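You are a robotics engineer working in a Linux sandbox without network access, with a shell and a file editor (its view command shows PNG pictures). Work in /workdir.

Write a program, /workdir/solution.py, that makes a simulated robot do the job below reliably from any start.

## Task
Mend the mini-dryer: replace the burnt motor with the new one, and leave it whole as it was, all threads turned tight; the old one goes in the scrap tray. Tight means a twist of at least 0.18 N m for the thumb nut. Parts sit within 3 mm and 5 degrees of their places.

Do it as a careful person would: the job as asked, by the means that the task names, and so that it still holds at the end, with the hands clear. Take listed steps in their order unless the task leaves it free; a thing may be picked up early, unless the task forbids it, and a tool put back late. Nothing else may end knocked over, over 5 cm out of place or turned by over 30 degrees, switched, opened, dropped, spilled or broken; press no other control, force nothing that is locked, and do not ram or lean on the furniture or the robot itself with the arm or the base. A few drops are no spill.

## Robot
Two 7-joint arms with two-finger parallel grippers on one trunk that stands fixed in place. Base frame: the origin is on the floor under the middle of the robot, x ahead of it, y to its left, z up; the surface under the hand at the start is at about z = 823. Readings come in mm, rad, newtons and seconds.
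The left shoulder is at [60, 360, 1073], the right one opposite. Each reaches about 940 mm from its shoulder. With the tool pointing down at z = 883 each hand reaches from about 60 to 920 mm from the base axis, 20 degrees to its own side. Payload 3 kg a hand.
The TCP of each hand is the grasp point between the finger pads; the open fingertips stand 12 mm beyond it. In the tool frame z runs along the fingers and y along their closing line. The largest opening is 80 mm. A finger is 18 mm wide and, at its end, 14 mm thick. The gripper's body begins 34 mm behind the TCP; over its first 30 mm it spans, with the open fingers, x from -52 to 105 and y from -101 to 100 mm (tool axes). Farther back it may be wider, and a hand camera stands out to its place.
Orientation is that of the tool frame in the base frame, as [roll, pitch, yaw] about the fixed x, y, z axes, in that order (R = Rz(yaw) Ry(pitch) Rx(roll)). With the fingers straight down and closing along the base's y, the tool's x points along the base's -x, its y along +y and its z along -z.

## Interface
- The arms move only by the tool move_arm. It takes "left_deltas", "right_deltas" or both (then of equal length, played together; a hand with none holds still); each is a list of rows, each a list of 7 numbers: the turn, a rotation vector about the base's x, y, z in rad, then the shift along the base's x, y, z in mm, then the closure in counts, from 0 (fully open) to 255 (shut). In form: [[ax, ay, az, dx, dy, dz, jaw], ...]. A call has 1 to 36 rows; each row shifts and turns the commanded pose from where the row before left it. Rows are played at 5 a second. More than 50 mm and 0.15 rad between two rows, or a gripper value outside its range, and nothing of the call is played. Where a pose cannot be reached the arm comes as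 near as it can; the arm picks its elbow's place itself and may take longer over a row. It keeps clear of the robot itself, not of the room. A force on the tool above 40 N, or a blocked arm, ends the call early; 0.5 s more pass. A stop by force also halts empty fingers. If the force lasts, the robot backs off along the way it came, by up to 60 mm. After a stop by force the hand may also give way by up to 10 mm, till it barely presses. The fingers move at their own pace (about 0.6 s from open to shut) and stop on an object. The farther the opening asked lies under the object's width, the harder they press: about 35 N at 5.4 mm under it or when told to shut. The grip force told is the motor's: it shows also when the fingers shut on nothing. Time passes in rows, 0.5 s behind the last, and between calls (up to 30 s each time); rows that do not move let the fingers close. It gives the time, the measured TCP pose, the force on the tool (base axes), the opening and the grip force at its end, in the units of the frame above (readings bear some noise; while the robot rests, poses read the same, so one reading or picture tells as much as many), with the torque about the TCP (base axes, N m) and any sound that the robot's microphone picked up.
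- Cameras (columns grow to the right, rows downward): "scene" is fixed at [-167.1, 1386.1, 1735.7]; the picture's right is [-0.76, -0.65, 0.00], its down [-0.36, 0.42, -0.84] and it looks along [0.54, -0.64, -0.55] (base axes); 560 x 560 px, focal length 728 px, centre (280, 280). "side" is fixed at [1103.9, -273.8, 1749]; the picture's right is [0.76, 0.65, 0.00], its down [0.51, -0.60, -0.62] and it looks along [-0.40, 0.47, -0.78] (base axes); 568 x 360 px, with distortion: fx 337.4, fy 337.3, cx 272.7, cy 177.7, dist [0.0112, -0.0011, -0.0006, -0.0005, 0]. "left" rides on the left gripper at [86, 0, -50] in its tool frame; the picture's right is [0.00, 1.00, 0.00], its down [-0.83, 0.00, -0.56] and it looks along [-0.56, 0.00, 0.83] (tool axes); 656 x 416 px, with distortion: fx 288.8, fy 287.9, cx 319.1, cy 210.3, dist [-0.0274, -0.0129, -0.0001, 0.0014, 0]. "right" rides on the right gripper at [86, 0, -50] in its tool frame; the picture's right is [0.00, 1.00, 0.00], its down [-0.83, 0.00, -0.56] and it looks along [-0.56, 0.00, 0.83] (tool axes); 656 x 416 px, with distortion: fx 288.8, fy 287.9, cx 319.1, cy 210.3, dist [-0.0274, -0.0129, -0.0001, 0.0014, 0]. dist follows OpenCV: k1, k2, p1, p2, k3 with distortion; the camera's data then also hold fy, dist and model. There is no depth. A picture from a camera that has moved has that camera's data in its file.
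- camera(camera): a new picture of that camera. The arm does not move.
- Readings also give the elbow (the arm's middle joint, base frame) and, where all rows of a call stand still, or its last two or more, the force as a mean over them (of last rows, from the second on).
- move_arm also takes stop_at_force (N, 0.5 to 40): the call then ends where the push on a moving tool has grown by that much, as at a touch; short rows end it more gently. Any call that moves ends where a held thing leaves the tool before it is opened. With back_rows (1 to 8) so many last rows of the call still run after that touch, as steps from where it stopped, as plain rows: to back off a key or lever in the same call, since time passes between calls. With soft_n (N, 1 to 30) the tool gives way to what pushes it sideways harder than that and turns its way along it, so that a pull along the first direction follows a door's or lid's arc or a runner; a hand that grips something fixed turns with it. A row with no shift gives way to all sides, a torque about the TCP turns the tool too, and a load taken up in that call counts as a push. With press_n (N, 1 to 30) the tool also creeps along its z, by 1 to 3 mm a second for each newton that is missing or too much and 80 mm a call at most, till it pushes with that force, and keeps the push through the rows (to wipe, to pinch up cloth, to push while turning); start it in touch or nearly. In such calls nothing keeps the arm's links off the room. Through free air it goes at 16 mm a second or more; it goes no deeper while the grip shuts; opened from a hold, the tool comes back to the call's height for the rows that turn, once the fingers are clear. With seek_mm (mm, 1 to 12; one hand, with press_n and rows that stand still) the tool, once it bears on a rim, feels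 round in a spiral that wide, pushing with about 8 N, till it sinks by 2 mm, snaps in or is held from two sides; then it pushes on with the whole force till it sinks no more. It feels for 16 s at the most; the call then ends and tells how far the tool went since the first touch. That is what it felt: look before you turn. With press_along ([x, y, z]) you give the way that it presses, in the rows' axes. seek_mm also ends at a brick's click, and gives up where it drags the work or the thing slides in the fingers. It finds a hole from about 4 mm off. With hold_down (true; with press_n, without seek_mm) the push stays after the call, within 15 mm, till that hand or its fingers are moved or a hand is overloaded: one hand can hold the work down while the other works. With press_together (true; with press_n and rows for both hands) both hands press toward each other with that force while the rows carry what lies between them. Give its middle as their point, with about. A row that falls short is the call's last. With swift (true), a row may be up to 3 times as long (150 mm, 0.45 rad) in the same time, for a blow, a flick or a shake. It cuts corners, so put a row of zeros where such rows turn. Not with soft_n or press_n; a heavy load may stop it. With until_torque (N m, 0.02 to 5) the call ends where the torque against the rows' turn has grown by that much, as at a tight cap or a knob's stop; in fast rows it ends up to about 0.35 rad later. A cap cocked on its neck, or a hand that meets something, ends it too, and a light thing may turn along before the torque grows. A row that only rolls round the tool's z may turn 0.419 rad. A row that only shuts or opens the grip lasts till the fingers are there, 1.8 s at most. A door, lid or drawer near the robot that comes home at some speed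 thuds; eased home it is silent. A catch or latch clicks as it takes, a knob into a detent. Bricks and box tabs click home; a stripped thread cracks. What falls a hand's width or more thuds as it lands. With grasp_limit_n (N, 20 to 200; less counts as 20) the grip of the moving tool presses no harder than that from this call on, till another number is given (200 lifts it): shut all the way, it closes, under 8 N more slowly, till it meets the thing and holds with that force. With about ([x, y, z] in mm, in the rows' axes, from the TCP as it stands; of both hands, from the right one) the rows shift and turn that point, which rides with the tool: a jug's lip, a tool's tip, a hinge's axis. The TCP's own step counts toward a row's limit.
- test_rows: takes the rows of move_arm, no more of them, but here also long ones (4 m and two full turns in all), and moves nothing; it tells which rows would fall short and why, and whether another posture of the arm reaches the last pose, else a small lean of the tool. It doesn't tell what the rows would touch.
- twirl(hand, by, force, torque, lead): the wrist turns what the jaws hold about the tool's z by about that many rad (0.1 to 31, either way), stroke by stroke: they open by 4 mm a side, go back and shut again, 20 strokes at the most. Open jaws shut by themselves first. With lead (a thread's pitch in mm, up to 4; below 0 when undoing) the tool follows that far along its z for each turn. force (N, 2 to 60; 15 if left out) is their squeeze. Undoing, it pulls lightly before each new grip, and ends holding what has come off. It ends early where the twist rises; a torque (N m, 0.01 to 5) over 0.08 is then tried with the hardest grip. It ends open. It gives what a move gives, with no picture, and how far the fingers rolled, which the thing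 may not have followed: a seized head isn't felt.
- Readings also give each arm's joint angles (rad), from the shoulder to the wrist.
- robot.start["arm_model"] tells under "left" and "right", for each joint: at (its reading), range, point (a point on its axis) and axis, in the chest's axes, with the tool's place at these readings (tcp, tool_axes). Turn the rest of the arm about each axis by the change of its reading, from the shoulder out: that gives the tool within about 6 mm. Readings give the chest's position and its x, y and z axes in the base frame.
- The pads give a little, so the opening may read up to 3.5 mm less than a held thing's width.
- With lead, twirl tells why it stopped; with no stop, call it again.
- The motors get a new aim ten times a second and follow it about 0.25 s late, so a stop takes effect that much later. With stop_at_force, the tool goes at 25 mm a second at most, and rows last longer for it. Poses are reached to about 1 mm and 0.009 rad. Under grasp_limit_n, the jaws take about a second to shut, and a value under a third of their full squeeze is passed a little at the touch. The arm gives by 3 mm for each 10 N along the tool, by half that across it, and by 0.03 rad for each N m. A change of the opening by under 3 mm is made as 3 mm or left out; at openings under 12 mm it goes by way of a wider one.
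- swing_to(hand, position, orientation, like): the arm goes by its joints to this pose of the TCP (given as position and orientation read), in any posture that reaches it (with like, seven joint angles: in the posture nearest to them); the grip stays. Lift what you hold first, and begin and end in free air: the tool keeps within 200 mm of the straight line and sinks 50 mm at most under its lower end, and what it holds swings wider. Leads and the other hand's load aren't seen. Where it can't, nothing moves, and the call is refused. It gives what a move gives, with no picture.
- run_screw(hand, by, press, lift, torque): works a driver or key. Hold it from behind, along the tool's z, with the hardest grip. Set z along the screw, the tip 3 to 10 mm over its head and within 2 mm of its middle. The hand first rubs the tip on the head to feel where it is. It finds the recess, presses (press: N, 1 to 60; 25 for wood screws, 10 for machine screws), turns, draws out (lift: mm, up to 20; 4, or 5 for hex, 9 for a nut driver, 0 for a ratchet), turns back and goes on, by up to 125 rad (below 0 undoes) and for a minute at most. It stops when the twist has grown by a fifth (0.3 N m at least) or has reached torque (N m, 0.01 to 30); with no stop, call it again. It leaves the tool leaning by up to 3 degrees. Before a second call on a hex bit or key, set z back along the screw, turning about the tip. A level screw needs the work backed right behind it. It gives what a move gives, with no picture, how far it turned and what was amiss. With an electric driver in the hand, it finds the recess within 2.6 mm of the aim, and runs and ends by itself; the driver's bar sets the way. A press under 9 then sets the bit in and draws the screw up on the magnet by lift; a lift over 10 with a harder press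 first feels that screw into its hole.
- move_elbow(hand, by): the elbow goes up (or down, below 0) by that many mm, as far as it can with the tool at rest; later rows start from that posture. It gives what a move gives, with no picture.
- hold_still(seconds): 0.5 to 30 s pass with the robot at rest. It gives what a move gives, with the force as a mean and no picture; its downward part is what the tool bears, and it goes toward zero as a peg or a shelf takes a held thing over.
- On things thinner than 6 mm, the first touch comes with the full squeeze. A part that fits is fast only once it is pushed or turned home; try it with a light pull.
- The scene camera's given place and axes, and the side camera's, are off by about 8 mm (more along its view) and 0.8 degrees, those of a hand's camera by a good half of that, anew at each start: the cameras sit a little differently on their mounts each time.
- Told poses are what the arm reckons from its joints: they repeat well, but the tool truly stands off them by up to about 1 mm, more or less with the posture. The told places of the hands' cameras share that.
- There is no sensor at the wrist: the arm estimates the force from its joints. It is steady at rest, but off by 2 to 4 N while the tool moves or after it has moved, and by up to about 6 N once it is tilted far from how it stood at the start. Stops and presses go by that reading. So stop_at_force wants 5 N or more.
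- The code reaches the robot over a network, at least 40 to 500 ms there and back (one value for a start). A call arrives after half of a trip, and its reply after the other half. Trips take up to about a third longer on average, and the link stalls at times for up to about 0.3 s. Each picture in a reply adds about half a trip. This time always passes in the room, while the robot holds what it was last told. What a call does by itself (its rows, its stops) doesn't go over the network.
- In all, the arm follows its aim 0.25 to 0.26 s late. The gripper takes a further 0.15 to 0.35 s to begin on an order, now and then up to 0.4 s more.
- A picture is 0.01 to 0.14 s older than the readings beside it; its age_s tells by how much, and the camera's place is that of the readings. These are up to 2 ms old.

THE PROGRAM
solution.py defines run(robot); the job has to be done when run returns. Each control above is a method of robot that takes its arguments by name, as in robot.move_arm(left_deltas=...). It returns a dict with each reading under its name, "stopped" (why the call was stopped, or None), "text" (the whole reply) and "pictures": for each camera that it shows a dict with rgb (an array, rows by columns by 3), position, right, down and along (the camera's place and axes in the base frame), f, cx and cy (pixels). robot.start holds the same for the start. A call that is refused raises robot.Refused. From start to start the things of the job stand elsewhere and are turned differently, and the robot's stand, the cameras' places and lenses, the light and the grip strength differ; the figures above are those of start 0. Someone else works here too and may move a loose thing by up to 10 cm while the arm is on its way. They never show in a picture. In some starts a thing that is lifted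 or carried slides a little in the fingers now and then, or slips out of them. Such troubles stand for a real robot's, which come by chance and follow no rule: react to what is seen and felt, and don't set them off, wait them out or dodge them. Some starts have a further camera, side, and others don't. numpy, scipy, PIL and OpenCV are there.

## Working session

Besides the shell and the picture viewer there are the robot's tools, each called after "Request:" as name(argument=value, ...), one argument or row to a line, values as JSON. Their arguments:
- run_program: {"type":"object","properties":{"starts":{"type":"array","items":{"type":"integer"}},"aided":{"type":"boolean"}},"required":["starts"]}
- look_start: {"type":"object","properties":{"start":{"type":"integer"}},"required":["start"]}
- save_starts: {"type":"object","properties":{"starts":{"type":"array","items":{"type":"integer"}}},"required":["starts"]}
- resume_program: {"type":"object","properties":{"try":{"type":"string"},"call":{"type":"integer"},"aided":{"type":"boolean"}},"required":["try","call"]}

Start 0 reads:
clock: 0.0
left_position: [549.3, 323.5, 1213.4]
left_orientation: [-3.14, 0.0, -3.141]
left_wrist_force: [0.2, 0.0, 0.3]
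left_moment: [-0.01, 0.03, -0.01]
left_finger_gap: 80.1
left_finger_force: 0.0
left_joint angles: [-0.007, -0.223, 0.072, 1.953, 0.017, 1.412, 0.061]
left_elbow: [70.2, 353.9, 1399.1]
right_position: [556.5, -128.5, 1177.0]
right_orientation: [3.142, 0.0, 3.141]
right_wrist_force: [0.0, 0.0, 0.0]
right_moment: [0.0, 0.0, 0.0]
right_finger_gap: 80.1
right_finger_force: 0.0
right_joint angles: [0.349, -0.049, 0.086, 1.854, 0.003, 1.337, 0.433]
right_elbow: [120.0, -331.1, 1392.9]
chest position: [0.1, -0.0, 1072.9]
chest axes: [[1.0, 0.0003, 0.0], [-0.0003, 1.0, 0.0], [0.0, 0.0, 1.0]]
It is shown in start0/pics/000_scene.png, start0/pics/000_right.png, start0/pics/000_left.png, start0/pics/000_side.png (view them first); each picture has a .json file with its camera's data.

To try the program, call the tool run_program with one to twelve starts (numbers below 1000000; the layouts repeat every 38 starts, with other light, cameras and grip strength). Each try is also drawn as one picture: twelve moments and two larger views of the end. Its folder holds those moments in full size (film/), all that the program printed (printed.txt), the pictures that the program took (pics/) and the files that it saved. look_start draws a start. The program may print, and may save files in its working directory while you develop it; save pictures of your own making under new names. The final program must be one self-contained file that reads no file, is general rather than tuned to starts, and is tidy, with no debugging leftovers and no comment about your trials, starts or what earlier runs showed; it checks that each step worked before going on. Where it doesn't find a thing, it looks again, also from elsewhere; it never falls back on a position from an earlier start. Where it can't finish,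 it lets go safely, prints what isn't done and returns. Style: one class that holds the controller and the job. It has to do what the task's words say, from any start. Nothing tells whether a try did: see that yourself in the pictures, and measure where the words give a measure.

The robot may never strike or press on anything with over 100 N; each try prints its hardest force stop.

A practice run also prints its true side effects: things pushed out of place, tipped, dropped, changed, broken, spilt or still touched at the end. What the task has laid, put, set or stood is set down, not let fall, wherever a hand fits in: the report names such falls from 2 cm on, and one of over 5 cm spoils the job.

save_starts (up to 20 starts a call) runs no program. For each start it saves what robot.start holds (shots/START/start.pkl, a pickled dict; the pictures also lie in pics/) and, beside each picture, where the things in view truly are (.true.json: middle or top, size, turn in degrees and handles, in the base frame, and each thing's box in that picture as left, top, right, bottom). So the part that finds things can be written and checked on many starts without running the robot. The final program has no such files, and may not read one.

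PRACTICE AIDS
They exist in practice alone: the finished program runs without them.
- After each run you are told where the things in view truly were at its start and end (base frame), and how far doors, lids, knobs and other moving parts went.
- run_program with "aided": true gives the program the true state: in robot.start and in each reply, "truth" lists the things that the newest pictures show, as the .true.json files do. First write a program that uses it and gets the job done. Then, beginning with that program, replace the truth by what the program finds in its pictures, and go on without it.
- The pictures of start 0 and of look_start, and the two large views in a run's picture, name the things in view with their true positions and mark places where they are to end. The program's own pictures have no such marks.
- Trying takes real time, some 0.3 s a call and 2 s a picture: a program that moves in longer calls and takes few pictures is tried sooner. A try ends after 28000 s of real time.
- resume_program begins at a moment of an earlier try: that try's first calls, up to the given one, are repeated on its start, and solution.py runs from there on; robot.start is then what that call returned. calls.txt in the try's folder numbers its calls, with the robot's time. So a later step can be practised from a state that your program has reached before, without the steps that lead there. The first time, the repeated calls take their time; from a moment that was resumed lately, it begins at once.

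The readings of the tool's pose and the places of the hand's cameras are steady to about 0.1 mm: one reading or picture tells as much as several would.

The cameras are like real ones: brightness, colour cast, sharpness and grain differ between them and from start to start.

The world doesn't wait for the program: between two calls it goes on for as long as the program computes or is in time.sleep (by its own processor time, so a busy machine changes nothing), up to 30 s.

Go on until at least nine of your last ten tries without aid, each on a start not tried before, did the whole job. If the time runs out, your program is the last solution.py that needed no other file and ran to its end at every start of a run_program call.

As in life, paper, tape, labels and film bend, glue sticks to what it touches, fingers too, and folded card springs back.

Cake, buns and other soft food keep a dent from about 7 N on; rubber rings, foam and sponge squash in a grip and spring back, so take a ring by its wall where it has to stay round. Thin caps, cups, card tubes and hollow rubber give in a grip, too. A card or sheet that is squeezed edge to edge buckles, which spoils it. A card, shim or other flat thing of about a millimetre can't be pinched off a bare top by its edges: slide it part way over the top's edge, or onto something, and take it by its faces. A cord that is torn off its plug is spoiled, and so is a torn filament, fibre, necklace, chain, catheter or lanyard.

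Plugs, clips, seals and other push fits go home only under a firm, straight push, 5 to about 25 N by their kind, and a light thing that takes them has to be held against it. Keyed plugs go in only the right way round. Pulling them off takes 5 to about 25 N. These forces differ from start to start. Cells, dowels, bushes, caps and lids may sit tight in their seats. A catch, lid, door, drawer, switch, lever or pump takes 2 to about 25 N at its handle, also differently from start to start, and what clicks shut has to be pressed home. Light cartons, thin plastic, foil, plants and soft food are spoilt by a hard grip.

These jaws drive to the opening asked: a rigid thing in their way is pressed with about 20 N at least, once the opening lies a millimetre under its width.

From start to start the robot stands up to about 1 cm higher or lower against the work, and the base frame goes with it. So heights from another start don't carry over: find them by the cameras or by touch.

```bash
cd /workdir; ls -laR . | head -60; cat start0/pics/*.json; nproc; free -g
```

```text
.:
total 16
drwxr-xr-x  4 agent agent 4096 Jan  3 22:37 .
drwxr-xr-x 22 root  root  4096 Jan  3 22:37 ..
drwxr-xr-x  2 agent agent 4096 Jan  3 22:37 pics
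drwxr-xr-x  3 agent agent 4096 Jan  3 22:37 start0

./pics:
total 8
drwxr-xr-x 2 agent agent 4096 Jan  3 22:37 .
drwxr-xr-x 4 agent agent 4096 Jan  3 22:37 ..

./start0:
total 12
drwxr-xr-x 3 agent agent 4096 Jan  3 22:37 .
drwxr-xr-x 4 agent agent 4096 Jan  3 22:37 ..
drwxr-xr-x 2 agent agent 4096 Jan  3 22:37 pics

./start0/pics:
total 1772
drwxr-xr-x 2 agent agent   4096 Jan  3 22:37 .
drwxr-xr-x 3 agent agent   4096 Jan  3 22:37 ..
-rw-r--r-- 1 agent agent    275 Jan  1  1970 000_left.json
-rw-r--r-- 1 agent agent 436304 Jan  1  1970 000_left.png
-rw-r--r-- 1 agent agent    270 Jan  1  1970 000_right.json
-rw-r--r-- 1 agent agent 434427 Jan  1  1970 000_right.png
-rw-r--r-- 1 agent agent    199 Jan  1  1970 000_scene.json
-rw-r--r-- 1 agent agent 565323 Jan  1  1970 000_scene.png
-rw-r--r-- 1 agent agent    277 Jan  1  1970 000_side.json
-rw-r--r-- 1 agent agent 343823 Jan  1  1970 000_side.png
{"position": [462.8, 324.0, 1263.9], "right": [-0.0003, 1.0, -0.0007], "down": [0.8266, 0.0006, 0.5628], "along": [0.5628, -0.0004, -0.8266], "f": 288.8, "cx": 319.1, "cy": 210.3, "fy": 287.9, "dist": [-0.0274, -0.0129, -0.0001, 0.0014, 0], "model": "radial", "age_s": 0.093}{"position": [469.4, -127.6, 1227.8], "right": [0.0003, 1.0, 0.0], "down": [0.827, -0.0003, 0.5622], "along": [0.5622, -0.0001, -0.827], "f": 288.8, "cx": 319.1, "cy": 210.3, "fy": 287.9, "dist": [-0.0274, -0.0129, -0.0001, 0.0014, 0], "model": "radial", "age_s": 0.081}{"position": [-167.1, 1386.1, 1735.7], "right": [-0.7609, -0.6489, 0.0], "down": [-0.3558, 0.4173, -0.8362], "along": [0.5426, -0.6363, -0.5484], "f": 728.3, "cx": 280.0, "cy": 280.0, "age_s": 0.068}{"position": [1103.9, -273.8, 1749.0], "right": [0.7637, 0.6456, 0.0], "down": [0.5064, -0.5991, -0.6202], "along": [-0.4004, 0.4736, -0.7845], "f":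 337.4, "cx": 272.7, "cy": 177.7, "fy": 337.3, "dist": [0.0112, -0.0011, -0.0006, -0.0005, 0], "model": "radial", "age_s": 0.078}2
               total        used        free      shared  buff/cache   available
Mem:               3           0           3           0           0           3
Swap:              0           0           0
```

View /workdir/start0/pics/000_scene.png

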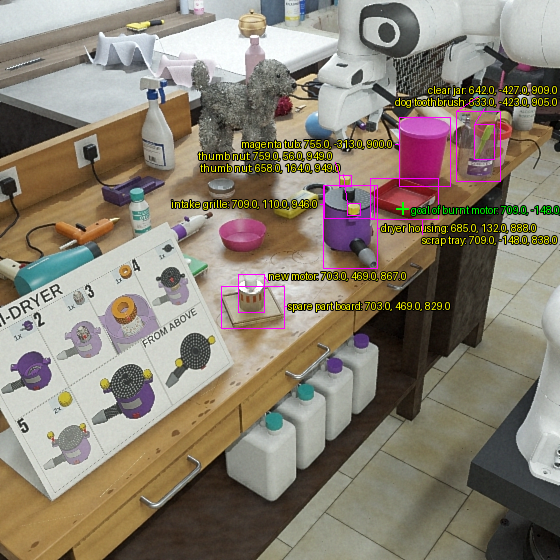

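View /workdir/start0/pics/000_right.png

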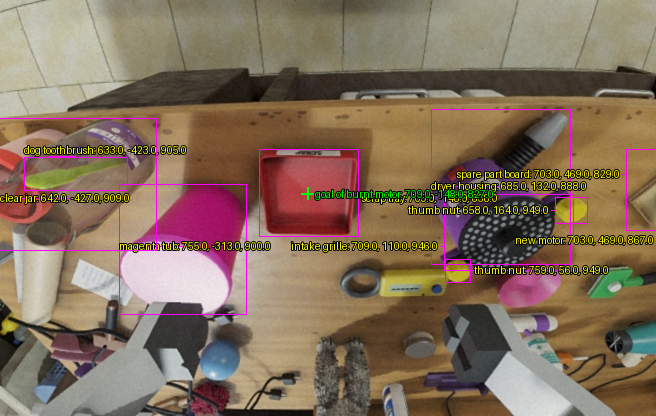

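View /workdir/start0/pics/000_left.png

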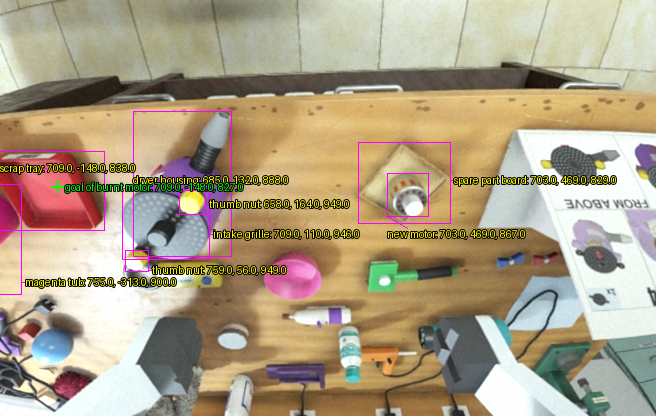

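View /workdir/start0/pics/000_side.png

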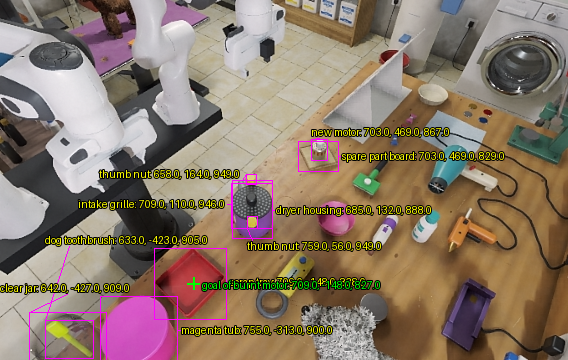

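Request:
save_starts(
  starts=[0,1,2,3,4,5,6,7,8,9,10,11,12,13,14,15,16,17,18,19],
)

```text
shots/0: start.pkl, pics/000_scene.true.json, pics/000_right.true.json, pics/000_left.true.json, pics/000_side.true.json
shots/1: start.pkl, pics/000_scene.true.json, pics/000_right.true.json, pics/000_left.true.json, pics/000_side.true.json
shots/2: start.pkl, pics/000_scene.true.json, pics/000_right.true.json, pics/000_left.true.json, pics/000_side.true.json
shots/3: start.pkl, pics/000_scene.true.json, pics/000_right.true.json, pics/000_left.true.json, pics/000_side.true.json
shots/4: start.pkl, pics/000_scene.true.json, pics/000_right.true.json, pics/000_left.true.json, pics/000_side.true.json
shots/5: start.pkl, pics/000_scene.true.json, pics/000_right.true.json, pics/000_left.true.json, pics/000_side.true.json
shots/6: start.pkl, pics/000_scene.true.json, pics/000_right.true.json, pics/000_left.true.json, pics/000_side.true.json
shots/7: start.pkl, pics/000_scene.true.json, pics/000_right.true.json, pics/000_left.true.json, pics/000_side.true.json
shots/8: start.pkl, pics/000_scene.true.json, pics/000_right.true.json, pics/000_left.true.json, pics/000_side.true.json
shots/9: start.pkl, pics/000_scene.true.json, pics/000_right.true.json, pics/000_left.true.json, pics/000_side.true.json
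shots/10: start.pkl, pics/000_scene.true.json, pics/000_right.true.json, pics/000_left.true.json, pics/000_side.true.json
shots/11: start.pkl, pics/000_scene.true.json, pics/000_right.true.json, pics/000_left.true.json, pics/000_side.true.json
shots/12: start.pkl, pics/000_scene.true.json, pics/000_right.true.json, pics/000_left.true.json, pics/000_side.true.json
shots/13: start.pkl, pics/000_scene.true.json, pics/000_right.true.json, pics/000_left.true.json, pics/000_side.true.json
shots/14: start.pkl, pics/000_scene.true.json, pics/000_right.true.json, pics/000_left.true.json, pics/000_side.true.json
shots/15: start.pkl, pics/000_scene.true.json, pics/000_right.true.json, pics/000_left.true.json, pics/000_side.true.json
shots/16: start.pkl, pics/000_scene.true.json, pics/000_right.true.json, pics/000_left.true.json, pics/000_side.true.json
shots/17: start.pkl, pics/000_scene.true.json, pics/000_right.true.json, pics/000_left.true.json, pics/000_side.true.json
shots/18: start.pkl, pics/000_scene.true.json, pics/000_right.true.json, pics/000_left.true.json, pics/000_side.true.json
shots/19: start.pkl, pics/000_scene.true.json, pics/000_right.true.json, pics/000_left.true.json, pics/000_side.true.json
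```

```bash
cd /workdir; ls -R shots | head -40; cat shots/0/pics/*left*.true.json
```

```text
shots:
0
1
10
11
12
13
14
15
16
17
18
19
2
3
4
5
6
7
8
9

shots/0:
pics
start.pkl

shots/0/pics:
000_left.json
000_left.png
000_left.true.json
000_right.json
000_right.png
000_right.true.json
000_scene.json
000_scene.png
000_scene.true.json
000_side.json
000_side.png
000_side.true.json

{"time_s": 0.0, "things": [{"name": "dryer housing", "centre": [685.0, 132.0, 888.0], "size": [235.0, 122.0, 130.0], "yaw": -47.0, "tilt": 0, "foot_top_z": [823.0, 953.0], "box": [133, 111, 231, 256]}, {"name": "new motor", "centre": [703.0, 469.0, 867.0], "size": [53.0, 53.0, 72.0], "yaw": -123.0, "tilt": 0, "foot_top_z": [831.0, 903.0], "box": [387, 173, 428, 216]}, {"name": "intake grille", "centre": [709.0, 110.0, 946.0], "size": [172.0, 118.0, 37.0], "yaw": -47.0, "tilt": 0, "foot_top_z": [928.0, 965.0], "box": [122, 188, 209, 259]}, {"name": "thumb nut", "centre": [658.0, 164.0, 949.0], "size": [28.0, 28.0, 19.0], "yaw": -47.0, "tilt": 0, "foot_top_z": [940.0, 959.0], "box": [179, 190, 205, 214]}, {"name": "thumb nut", "centre": [759.0, 56.0, 949.0], "size": [28.0, 28.0, 19.0], "yaw": -47.0, "tilt": 0, "foot_top_z": [940.0, 959.0], "box": [125, 250, 148, 271]}, {"name": "scrap tray", "top": [709.0, -148.0, 827.0], "size": [134.0, 134.0], "yaw": -91.0}, {"name": "scrap tray", "centre": [709.0, -148.0, 838.0], "size": [140.0, 140.0, 30.0], "yaw": -91.0, "tilt": 0, "foot_top_z": [823.0, 853.0], "box": [-12, 151, 104, 230]}, {"name": "magenta tub", "centre": [755.0, -313.0, 900.0], "size": [140.0, 140.0, 155.0], "yaw": -88.0, "tilt": 0, "foot_top_z": [823.0, 978.0], "box": [-41, 184, 21, 294]}, {"name": "dog toothbrush", "centre": [633.0, -423.0, 905.0], "size": [26.0, 12.0, 159.0], "yaw": -101.0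, "tilt": 16, "foot_top_z": [826.0, 983.0]}, {"name": "clear jar", "centre": [642.0, -427.0, 909.0], "size": [104.0, 99.0, 172.0], "yaw": -98.0, "tilt": 0, "foot_top_z": [823.0, 995.0]}, {"name": "spare part board", "centre": [703.0, 469.0, 829.0], "size": [110.0, 110.0, 12.0], "yaw": -123.0, "tilt": 0, "foot_top_z": [823.0, 835.0], "box": [358, 142, 450, 223]}]}
```

Request:
save_starts(
  starts=[20,21,22,23,24,25,26,27,28,29,30,31,32,33,34,35,36,37],
)

```text
shots/20: start.pkl, pics/000_scene.true.json, pics/000_right.true.json, pics/000_left.true.json, pics/000_side.true.json
shots/21: start.pkl, pics/000_scene.true.json, pics/000_right.true.json, pics/000_left.true.json, pics/000_side.true.json
shots/22: start.pkl, pics/000_scene.true.json, pics/000_right.true.json, pics/000_left.true.json, pics/000_side.true.json
shots/23: start.pkl, pics/000_scene.true.json, pics/000_right.true.json, pics/000_left.true.json, pics/000_side.true.json
shots/24: start.pkl, pics/000_scene.true.json, pics/000_right.true.json, pics/000_left.true.json, pics/000_side.true.json
shots/25: start.pkl, pics/000_scene.true.json, pics/000_right.true.json, pics/000_left.true.json, pics/000_side.true.json
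shots/26: start.pkl, pics/000_scene.true.json, pics/000_right.true.json, pics/000_left.true.json, pics/000_side.true.json
shots/27: start.pkl, pics/000_scene.true.json, pics/000_right.true.json, pics/000_left.true.json, pics/000_side.true.json
shots/28: start.pkl, pics/000_scene.true.json, pics/000_right.true.json, pics/000_left.true.json, pics/000_side.true.json
shots/29: start.pkl, pics/000_scene.true.json, pics/000_right.true.json, pics/000_left.true.json, pics/000_side.true.json
shots/30: start.pkl, pics/000_scene.true.json, pics/000_right.true.json, pics/000_left.true.json, pics/000_side.true.json
shots/31: start.pkl, pics/000_scene.true.json, pics/000_right.true.json, pics/000_left.true.json, pics/000_side.true.json
shots/32: start.pkl, pics/000_scene.true.json, pics/000_right.true.json, pics/000_left.true.json, pics/000_side.true.json
shots/33: start.pkl, pics/000_scene.true.json, pics/000_right.true.json, pics/000_left.true.json, pics/000_side.true.json
shots/34: start.pkl, pics/000_scene.true.json, pics/000_right.true.json, pics/000_left.true.json, pics/000_side.true.json
shots/35: start.pkl, pics/000_scene.true.json, pics/000_right.true.json, pics/000_left.true.json, pics/000_side.true.json
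shots/36: start.pkl, pics/000_scene.true.json, pics/000_right.true.json, pics/000_left.true.json, pics/000_side.true.json
shots/37: start.pkl, pics/000_scene.true.json, pics/000_right.true.json, pics/000_left.true.json, pics/000_side.true.json
```

```bash
cd /workdir; cat > dump.py <<'E'
import json,glob,pickle
for s in range(38):
    th={}
    for f in glob.glob(f'shots/{s}/pics/*.true.json'):
        for t in json.load(open(f))['things']:
            t=dict(t);t.pop('box',None)
            th[json.dumps(t)]=t
    st=pickle.load(open(f'shots/{s}/start.pkl','rb'))
    print('---',s,st['left_position'],st['right_position'],list(st['pictures']), [st['pictures'][k]['rgb'].shape for k in st['pictures']],[st['pictures'][k]['f'] for k in st['pictures']])
    for t in th.values():
        if 'centre' in t: print('  ',t['name'],[int(x) for x in t['centre']],[int(x) for x in t['size']],int(t['yaw']),t['foot_top_z'])
E
python3 dump.py | head -150; python3 -c "
import pickle
st=pickle.load(open('shots/0/start.pkl','rb'))
for k,v in st.items():
    if k!='pictures': print(k,v)
print({k:v for k,v in st['pictures']['left'].items() if k!='rgb'})
"; pip list 2>/dev/null
```

```text
--- 0 [549.3, 323.5, 1213.4] [556.5, -128.5, 1177.0] ['scene', 'right', 'left', 'side'] [(560, 560, 3), (416, 656, 3), (416, 656, 3), (360, 568, 3)] [728.3, 288.8, 288.8, 337.4]
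   dryer housing [685, 132, 888] [235, 122, 130] -47 [823.0, 953.0]
   new motor [703, 469, 867] [53, 53, 72] -123 [831.0, 903.0]
   intake grille [709, 110, 946] [172, 118, 37] -47 [928.0, 965.0]
   thumb nut [658, 164, 949] [28, 28, 19] -47 [940.0, 959.0]
   thumb nut [759, 56, 949] [28, 28, 19] -47 [940.0, 959.0]
   scrap tray [709, -148, 838] [140, 140, 30] -91 [823.0, 853.0]
   magenta tub [755, -313, 900] [140, 140, 155] -88 [823.0, 978.0]
   dog toothbrush [633, -423, 905] [26, 12, 159] -101 [826.0, 983.0]
   clear jar [642, -427, 909] [104, 99, 172] -98 [823.0, 995.0]
   spare part board [703, 469, 829] [110, 110, 12] -123 [823.0, 835.0]
--- 1 [557.4, 319.8, 1203.3] [517.7, -133.1, 1208.6] ['scene', 'right', 'left', 'side'] [(560, 560, 3), (416, 656, 3), (416, 656, 3), (360, 568, 3)] [457.8, 288.8, 288.8, 437.3]
   dryer housing [735, 198, 890] [235, 122, 130] -80 [825.0, 955.0]
   new motor [751, 428, 869] [53, 53, 72] -153 [833.0, 905.0]
   intake grille [743, 167, 948] [172, 118, 37] -80 [930.0, 967.0]
   thumb nut [729, 239, 951] [28, 28, 19] -80 [942.0, 961.0]
   thumb nut [756, 94, 951] [28, 28, 19] -80 [942.0, 961.0]
   spare part board [773, 432, 831] [110, 110, 12] -107 [825.0, 837.0]
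   scrap tray [760, -139, 840] [140, 140, 30] -55 [825.0, 855.0]
   dog toothbrush [660, -456, 907] [26, 12, 159] -103 [828.0, 985.0]
--- 2 [512.5, 252.7, 1160.1] [629.7, -241.6, 1192.5] ['scene', 'right', 'left', 'side'] [(560, 560, 3), (416, 656, 3), (416, 656, 3), (360, 568, 3)] [496.6, 288.8, 288.8, 492.0]
   dryer housing [720, 83, 888] [235, 122, 130] -143 [823.0, 953.0]
   new motor [768, 375, 867] [53, 53, 72] -94 [831.0, 903.0]
   intake grille [695, 62, 947] [172, 118, 37] -143 [928.0, 965.0]
   thumb nut [754, 106, 950] [28, 28, 19] -143 [940.0, 959.0]
   thumb nut [636, 17, 950] [28, 28, 19] -143 [940.0, 959.0]
   scrap tray [707, -265, 838] [140, 140, 30] -88 [823.0, 853.0]
   magenta tub [738, -469, 901] [140, 140, 155] -92 [823.0, 978.0]
   dog toothbrush [608, -570, 905] [26, 12, 159] -106 [827.0, 983.0]
   spare part board [768, 375, 829] [110, 110, 12] -94 [823.0, 835.0]
   clear jar [618, -574, 909] [104, 99, 172] -102 [823.0, 995.0]
--- 3 [432.2, 364.2, 1181.9] [595.7, -105.6, 1217.4] ['scene', 'right', 'left', 'side'] [(560, 560, 3), (416, 656, 3), (416, 656, 3), (360, 568, 3)] [526.9, 288.8, 288.8, 401.7]
   dryer housing [681, 231, 886] [235, 122, 130] -89 [821.0, 951.0]
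   new motor [717, 455, 865] [53, 53, 72] -75 [829.0, 901.0]
   intake grille [683, 198, 944] [172, 118, 37] -89 [926.0, 963.0]
   thumb nut [683, 272, 947] [28, 28, 19] -89 [938.0, 957.0]
   thumb nut [684, 124, 947] [28, 28, 19] -89 [938.0, 957.0]
   scrap tray [696, -141, 836] [140, 140, 30] -59 [821.0, 851.0]
   magenta tub [681, -354, 899] [140, 140, 155] -94 [821.0, 976.0]
--- 4 [567.7, 340.0, 1216.3] [482.4, -49.2, 1135.3] ['scene', 'right', 'left', 'side'] [(560, 560, 3), (416, 656, 3), (416, 656, 3), (360, 568, 3)] [680.6, 288.8, 288.8, 309.5]
   dryer housing [792, 238, 893] [235, 122, 130] -91 [828.0, 958.0]
   new motor [713, 462, 872] [53, 53, 72] -103 [836.0, 908.0]
   intake grille [793, 206, 952] [172, 118, 37] -91 [933.0, 970.0]
   thumb nut [794, 280, 955] [28, 28, 19] -91 [945.0, 964.0]
   thumb nut [793, 132, 955] [28, 28, 19] -91 [945.0, 964.0]
   spare part board [728, 485, 834] [110, 110, 12] -92 [828.0, 840.0]
--- 5 [517.6, 441.8, 1172.6] [612.5, -33.3, 1116.7] ['scene', 'right', 'left', 'side'] [(560, 560, 3), (416, 656, 3), (416, 656, 3), (360, 568, 3)] [426.7, 288.8, 288.8, 492.0]
   dryer housing [712, 257, 879] [235, 122, 130] -55 [814.0, 944.0]
   new motor [672, 519, 858] [53, 53, 72] -106 [822.0, 894.0]
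   intake grille [733, 231, 937] [172, 118, 37] -55 [919.0, 956.0]
   thumb nut [690, 292, 940] [28, 28, 19] -55 [931.0, 950.0]
   thumb nut [776, 171, 940] [28, 28, 19] -55 [931.0, 950.0]
   scrap tray [712, -35, 829] [140, 140, 30] -112 [814.0, 844.0]
   magenta tub [729, -310, 891] [140, 140, 155] -91 [814.0, 969.0]
   spare part board [672, 519, 820] [110, 110, 12] -106 [814.0, 826.0]
   chip reader [901, 10, 827] [209, 88, 26] -91 [814.0, 840.0]
stopped None
text clock: 0.0
left_position: [549.3, 323.5, 1213.4]
left_orientation: [-3.14, 0.0, -3.141]
left_wrist_force: [0.2, 0.0, 0.3]
left_moment: [-0.01, 0.03, -0.01]
left_finger_gap: 80.1
left_finger_force: 0.0
left_joint angles: [-0.007, -0.223, 0.072, 1.953, 0.017, 1.412, 0.061]
left_elbow: [70.2, 353.9, 1399.1]
right_position: [556.5, -128.5, 1177.0]
right_orientation: [3.142, 0.0, 3.141]
right_wrist_force: [0.0, 0.0, 0.0]
right_moment: [0.0, 0.0, 0.0]
right_finger_gap: 80.1
right_finger_force: 0.0
right_joint angles: [0.349, -0.049, 0.086, 1.854, 0.003, 1.337, 0.433]
right_elbow: [120.0, -331.1, 1392.9]
chest position: [0.1, -0.0, 1072.9]
chest axes: [[1.0, 0.0003, 0.0], [-0.0003, 1.0, 0.0], [0.0, 0.0, 1.0]]
clock 0.0
left_position [549.3, 323.5, 1213.4]
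left_orientation [-3.14, 0.0, -3.141]
left_wrist_force [0.2, 0.0, 0.3]
left_moment [-0.01, 0.03, -0.01]
left_finger_gap 80.1
left_finger_force 0.0
left_joint angles [-0.007, -0.223, 0.072, 1.953, 0.017, 1.412, 0.061]
left_elbow [70.2, 353.9, 1399.1]
right_position [556.5, -128.5, 1177.0]
right_orientation [3.142, 0.0, 3.141]
right_wrist_force [0.0, 0.0, 0.0]
right_moment [0.0, 0.0, 0.0]
right_finger_gap 80.1
right_finger_force 0.0
right_joint angles [0.349, -0.049, 0.086, 1.854, 0.003, 1.337, 0.433]
right_elbow [120.0, -331.1, 1392.9]
chest position [0.1, -0.0, 1072.9]
chest axes [[1.0, 0.0003, 0.0], [-0.0003, 1.0, 0.0], [0.0, 0.0, 1.0]]
arm_model {'left': {'at': [-0.00681, -0.22393, 0.07226, 1.95267, 0.0171, 1.41162, 0.06126], 'range': [[-2.86234, 2.86234], [-1.72788, 1.72788], [-2.86234, 2.86234], [0.10472, 3.03687], [-2.86234, 2.86234], [-0.57596, 3.12414], [-3.64774, 2.07694]], 'point': [[60.0, 360.0, 0.0], [60.0, 360.0, 0.0], [-10.2, 359.5, 308.1], [70.1, 354.1, 326.4], [461.5, 328.8, 347.2], [461.5, 328.8, 347.2], [549.4, 323.4, 240.3]], 'axis': [[0.0, 0.0, -1.0], [-0.0068, 1.0, 0.0], [0.222, 0.0015, -0.975], [0.0636, 0.9978, 0.016], [-0.9856, 0.0603, 0.1579], [0.0609, 0.9981, -0.0009], [-0.0005, 0.001, 1.0]], 'slides': [False, False, False, False, False, False, False], 'tcp': [549.5, 323.3, 140.3], 'tool_axes': [[-1.0, -0.0003, -0.0005], [-0.0003, 1.0, -0.001], [0.0005, -0.001, -1.0]]}, 'right': {'at': [0.34872, -0.04852, 0.08535, 1.85284, 0.00401, 1.33727, 0.43371], 'range': [[-2.86234, 2.86234], [-1.72788, 1.72788], [-2.86234, 2.86234], [0.10472, 3.03687], [-2.86234, 2.86234], [-0.57596, 3.12414], [-3.64774, 2.07694]], 'point': [[60.0, -360.0, 0.0], [60.0, -360.0, 0.0], [45.6, -365.2, 315.6], [120.4, -330.6, 319.6], [476.7, -165.5, 310.9], [476.7, -165.5, 310.9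], [556.5, -128.6, 203.9]], 'axis': [[0.0, 0.0, 1.0], [-0.3418, 0.9398, 0.0], [-0.0455, -0.0165, 0.9988], [-0.4205, 0.9073, -0.0041], [0.883, 0.4082, -0.2317], [-0.4197, 0.9077, -0.0003], [-0.0001, -0.0004, -1.0]], 'slides': [False, False, False, False, False, False, False], 'tcp': [556.5, -128.6, 103.9], 'tool_axes': [[-1.0, 0.0006, 0.0001], [0.0006, 1.0, -0.0004], [-0.0001, -0.0004, -1.0]]}}
{'position': array([ 462.8,  324. , 1263.9]), 'right': array([-3.e-04,  1.e+00, -7.e-04]), 'down': array([8.266e-01, 6.000e-04, 5.628e-01]), 'along': array([ 5.628e-01, -4.000e-04, -8.266e-01]), 'f': 288.8, 'cx': 319.1, 'cy': 210.3, 'fy': 287.9, 'dist': array([-0.0274, -0.0129, -0.0001,  0.0014,  0.    ]), 'model': 'radial', 'age_s': 0.093}Traceback (most recent call last):
  File "/workdir/dump.py", line 11, in <module>
    if 'centre' in t: print('  ',t['name'],[int(x) for x in t['centre']],[int(x) for x in t['size']],int(t['yaw']),t['foot_top_z'])
                                                                                          ~^^^^^^^^
KeyError: 'size'
```

```bash
cd /workdir; cat > dump.py <<'E'
import json,glob,pickle
def truth(s):
    th={}
    for f in glob.glob(f'shots/{s}/pics/*.true.json'):
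        for t in json.load(open(f))['things']:
            t=dict(t);t.pop('box',None)
            th[json.dumps(t)]=t
    return list(th.values())
if __name__=='__main__':
  names=set()
  for s in range(38):
    th=truth(s)
    st=pickle.load(open(f'shots/{s}/start.pkl','rb'))
    o=f'{s} '
    for n in ['intake grille','new motor','scrap tray']:
        for t in th:
            if t['name']==n and 'centre' in t: o+=f"{n[-5:]} {[int(x) for x in t['centre']]} {[int(x) for x in t['size']] if n!='scrap tray' else ''} {int(t['yaw'])} | "
    o+=str(sum(t['name']=='thumb nut' for t in th))
    for t in th: names.add((t['name'],str(t.get('size'))))
    print(o)
  for n in sorted(names): print(n)
E
python3 dump.py; python3 -c "
import cv2,scipy,numpy,sys;print(cv2.__version__,scipy.__version__,numpy.__version__,sys.version)
import importlib
for m in ['torch','sklearn','matplotlib','mujoco','numba','skimage']:
    print(m, importlib.util.find_spec(m) is not None)"; which gcc g++
```

```text
0 rille [709, 110, 946] [172, 118, 37] -47 | motor [703, 469, 867] [53, 53, 72] -123 |  tray [709, -148, 838]  -91 | 2
1 rille [743, 167, 948] [172, 118, 37] -80 | motor [751, 428, 869] [53, 53, 72] -153 |  tray [760, -139, 840]  -55 | 2
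2 rille [695, 62, 947] [172, 118, 37] -143 | motor [768, 375, 867] [53, 53, 72] -94 |  tray [707, -265, 838]  -88 | 2
3 rille [683, 198, 944] [172, 118, 37] -89 | motor [717, 455, 865] [53, 53, 72] -75 |  tray [696, -141, 836]  -59 | 2
4 rille [793, 206, 952] [172, 118, 37] -91 | motor [713, 462, 872] [53, 53, 72] -103 | 2
5 rille [733, 231, 937] [172, 118, 37] -55 | motor [672, 519, 858] [53, 53, 72] -106 |  tray [712, -35, 829]  -112 | 2
6 rille [701, 41, 945] [172, 118, 37] -111 | motor [704, 368, 865] [53, 53, 72] 49 |  tray [668, -261, 836]  -83 | 2
7 rille [697, 62, 947] [172, 118, 37] -49 | motor [641, 460, 868] [53, 53, 72] -96 |  tray [691, -152, 839]  -96 | 2
8 rille [764, 48, 941] [172, 118, 37] -107 | motor [758, 432, 861] [53, 53, 72] -75 | 2
9 rille [761, 61, 944] [172, 118, 37] -103 | motor [726, 437, 865] [53, 53, 72] -73 |  tray [727, -221, 836]  -67 | 2
10 rille [740, -63, 936] [172, 118, 37] -46 | motor [768, 374, 856] [53, 53, 72] -174 |  tray [686, -305, 827]  -69 | 2
11 rille [712, 207, 943] [172, 118, 37] -105 | motor [761, 457, 863] [53, 53, 72] 94 |  tray [672, -113, 834]  -66 | 2
12 rille [802, 147, 953] [172, 118, 37] -45 | motor [824, 503, 873] [53, 53, 72] 14 |  tray [814, -133, 844]  -97 | 2
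13 rille [701, 296, 941] [172, 118, 37] -102 | motor [657, 527, 861] [53, 53, 72] 13 |  tray [716, -71, 832]  -82 | 2
14 rille [674, 68, 936] [172, 118, 37] -96 | motor [694, 407, 857] [53, 53, 72] -30 |  tray [660, -210, 828]  -66 | 2
15 rille [782, 189, 938] [172, 118, 37] -90 | motor [692, 393, 858] [53, 53, 72] 102 |  tray [726, -185, 829]  -76 | 2
16 rille [647, 72, 951] [172, 118, 37] -84 | motor [614, 384, 871] [53, 53, 72] -70 |  tray [686, -222, 842]  -84 | 2
17 rille [753, 175, 946] [172, 118, 37] -95 | motor [676, 442, 867] [53, 53, 72] -148 |  tray [720, -172, 838]  -103 | 2
18 rille [699, 61, 949] [172, 118, 37] -104 | motor [740, 358, 869] [53, 53, 72] -78 |  tray [695, -202, 840]  -84 | 2
19 rille [731, 253, 949] [172, 118, 37] -92 | motor [733, 510, 869] [53, 53, 72] -88 |  tray [732, -72, 840]  -101 | 2
20 rille [731, 68, 940] [172, 118, 37] -95 | motor [728, 442, 861] [53, 53, 72] -37 |  tray [753, -160, 832]  -104 | 2
21 rille [705, 136, 938] [172, 118, 37] -101 | motor [728, 486, 858] [53, 53, 72] 141 |  tray [764, -99, 829]  -79 | 2
22 rille [745, 61, 940] [172, 118, 37] -53 | motor [775, 356, 860] [53, 53, 72] 108 |  tray [737, -281, 831]  -104 | 2
23 rille [779, 93, 948] [172, 118, 37] -65 | motor [671, 460, 868] [53, 53, 72] -133 | 2
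24 rille [749, 33, 936] [172, 118, 37] -113 | motor [719, 408, 856] [53, 53, 72] 94 |  tray [746, -224, 827]  -73 | 2
25 rille [673, 125, 949] [172, 118, 37] -91 | motor [628, 460, 869] [53, 53, 72] -107 |  tray [690, -123, 840]  -73 | 2
26 rille [707, 55, 951] [172, 118, 37] -110 | motor [681, 447, 872] [53, 53, 72] -80 |  tray [750, -188, 843]  -73 | 2
27 rille [702, 5, 938] [172, 118, 37] -108 | motor [719, 438, 858] [53, 53, 72] -124 |  tray [764, -195, 829]  -89 | 2
28 rille [658, 240, 949] [172, 118, 37] -126 | motor [672, 518, 870] [53, 53, 72] -63 |  tray [655, -159, 841]  -64 | 2
29 rille [676, 97, 951] [172, 118, 37] -118 | motor [645, 422, 872] [53, 53, 72] -29 |  tray [654, -119, 843]  -79 | 2
30 rille [790, 201, 953] [172, 118, 37] -100 | motor [785, 446, 874] [53, 53, 72] -15 | 2
31 rille [801, 78, 934] [172, 118, 37] -85 | motor [803, 386, 854] [53, 53, 72] -4 |  tray [808, -195, 825]  -116 | 2
32 rille [699, 144, 944] [172, 118, 37] -96 | motor [689, 455, 864] [53, 53, 72] 76 |  tray [712, -114, 835]  -67 | 2
33 rille [732, 166, 934] [172, 118, 37] -60 | motor [645, 496, 855] [53, 53, 72] -112 |  tray [679, -63, 826]  -95 | 2
34 rille [775, 252, 937] [172, 118, 37] -110 | motor [741, 534, 858] [53, 53, 72] 167 |  tray [774, -98, 829]  -94 | 2
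35 rille [739, 41, 941] [172, 118, 37] -109 | motor [726, 450, 862] [53, 53, 72] 61 |  tray [722, -158, 833]  -108 | 2
36 rille [714, 215, 945] [172, 118, 37] -112 | motor [785, 480, 866] [53, 53, 72] -108 |  tray [711, -173, 837]  -62 | 2
37 rille [789, 189, 935] [172, 118, 37] -99 | motor [688, 496, 856] [53, 53, 72] 101 |  tray [771, -159, 827]  -87 | 2
('bow dish', '[116.0, 110.0, 36.0]')
('chip reader', '[209.0, 88.0, 26.0]')
('chip reader button', 'None')
('clear jar', '[104.0, 99.0, 172.0]')
('dog toothbrush', '[26.0, 12.0, 159.0]')
('dryer housing', '[235.0, 122.0, 130.0]')
('intake grille', '[172.0, 118.0, 37.0]')
('magenta tub', '[140.0, 140.0, 155.0]')
('new motor', '[53.0, 53.0, 72.0]')
('pink tub', '[98.0, 93.0, 104.0]')
('red spatula', '[30.0, 6.0, 122.0]')
('scrap tray', '[134.0, 134.0]')
('scrap tray', '[140.0, 140.0, 30.0]')
('slicker release button', 'None')
('spare lead plug', '[65.0, 34.0, 22.0]')
('spare part board', '[110.0, 110.0, 12.0]')
('thumb nut', '[28.0, 28.0, 19.0]')
4.12.0 1.16.1 2.3.5 3.13.15 (main, Aug  5 2026, 12:25:43) [GCC 15.3.0]
torch False
sklearn False
matplotlib False
mujoco True
numba False
skimage Falsewhich: no gcc in (/usr/local/sbin:/usr/local/bin:/usr/sbin:/usr/bin:/sbin:/bin)
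which: no g++ in (/usr/local/sbin:/usr/local/bin:/usr/sbin:/usr/bin:/sbin:/bin)
```

```bash
cd /workdir; python3 -c "
import cv2,numpy as np
im=cv2.imread('shots/0/pics/000_scene.png')
c=im[220:510,0:300]
cv2.imwrite('/tmp/a.png',cv2.resize(c,None,fx=3.5,fy=3.5,interpolation=cv2.INTER_CUBIC))
"
```

```text
(no output)
```

View /tmp/a.png

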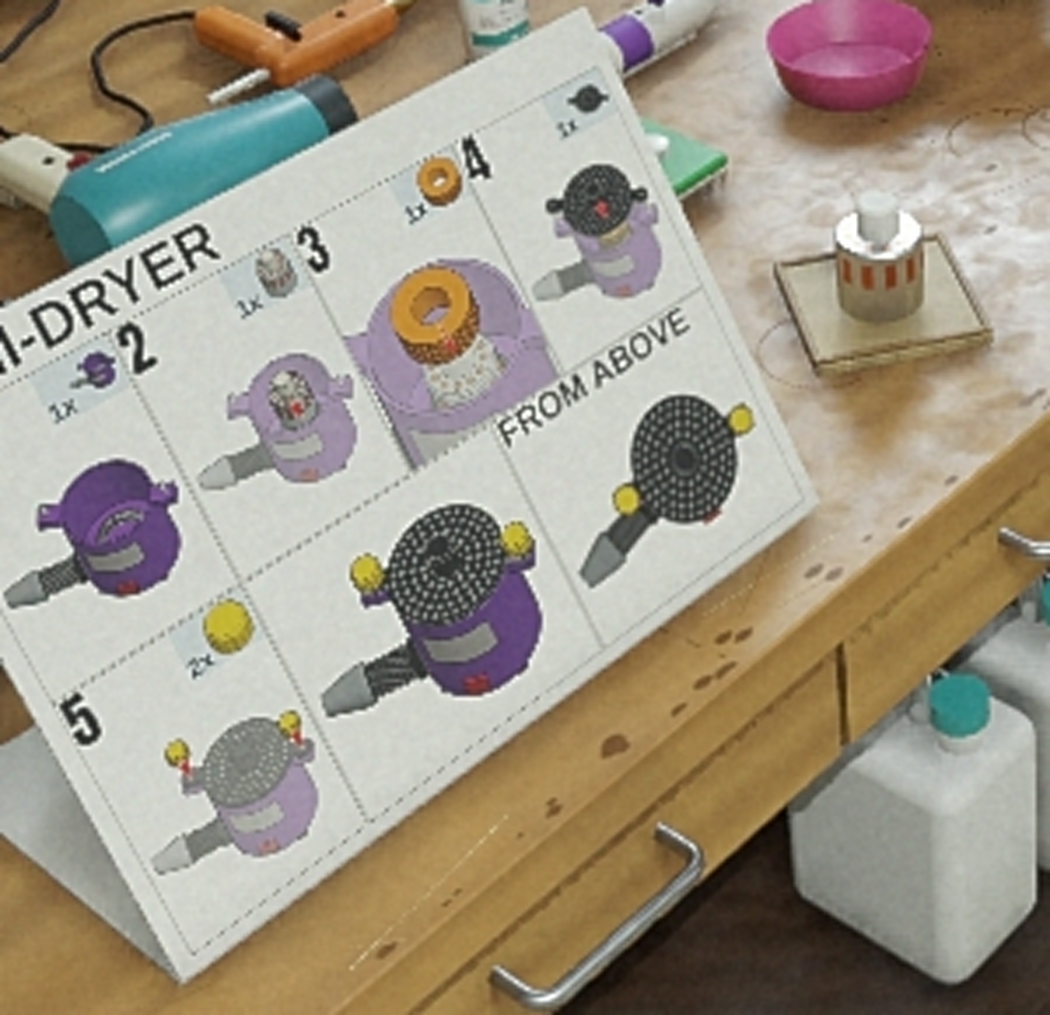

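```bash
cd /workdir; cat > mont.py <<'E'
import cv2,numpy as np,sys
def mont(ims,cols,out,scale=1.0,labels=None):
    ims=[cv2.imread(i) if isinstance(i,str) else i for i in ims]
    ims=[cv2.resize(i,None,fx=scale,fy=scale,interpolation=cv2.INTER_AREA if scale<1 else cv2.INTER_CUBIC) for i in ims]
    h=max(i.shape[0] for i in ims);w=max(i.shape[1] for i in ims)
    rows=(len(ims)+cols-1)//cols
    M=np.zeros((rows*h,cols*w,3),np.uint8)
    for k,i in enumerate(ims):
        i=i.copy()
        if labels: cv2.putText(i,str(labels[k]),(3,14),0,0.5,(0,0,0),3);cv2.putText(i,str(labels[k]),(3,14),0,0.5,(0,255,255),1)
        M[k//cols*h:k//cols*h+i.shape[0],k%cols*w:k%cols*w+i.shape[1]]=i
    cv2.imwrite(out,M)
if __name__=='__main__':
    mont(sys.argv[4:],int(sys.argv[2]),sys.argv[1],float(sys.argv[3]),[s.split('/')[-1][:-4] for s in sys.argv[4:]])
E
python3 -c "
from mont import mont
mont([f'shots/{s}/pics/000_left.png' for s in range(1,13)],3,'/tmp/a.png',0.8,list(range(1,13)))
mont([f'shots/{s}/pics/000_right.png' for s in range(1,13)],3,'/tmp/b.png',0.8,list(range(1,13)))
"
```

```text
(no output)
```

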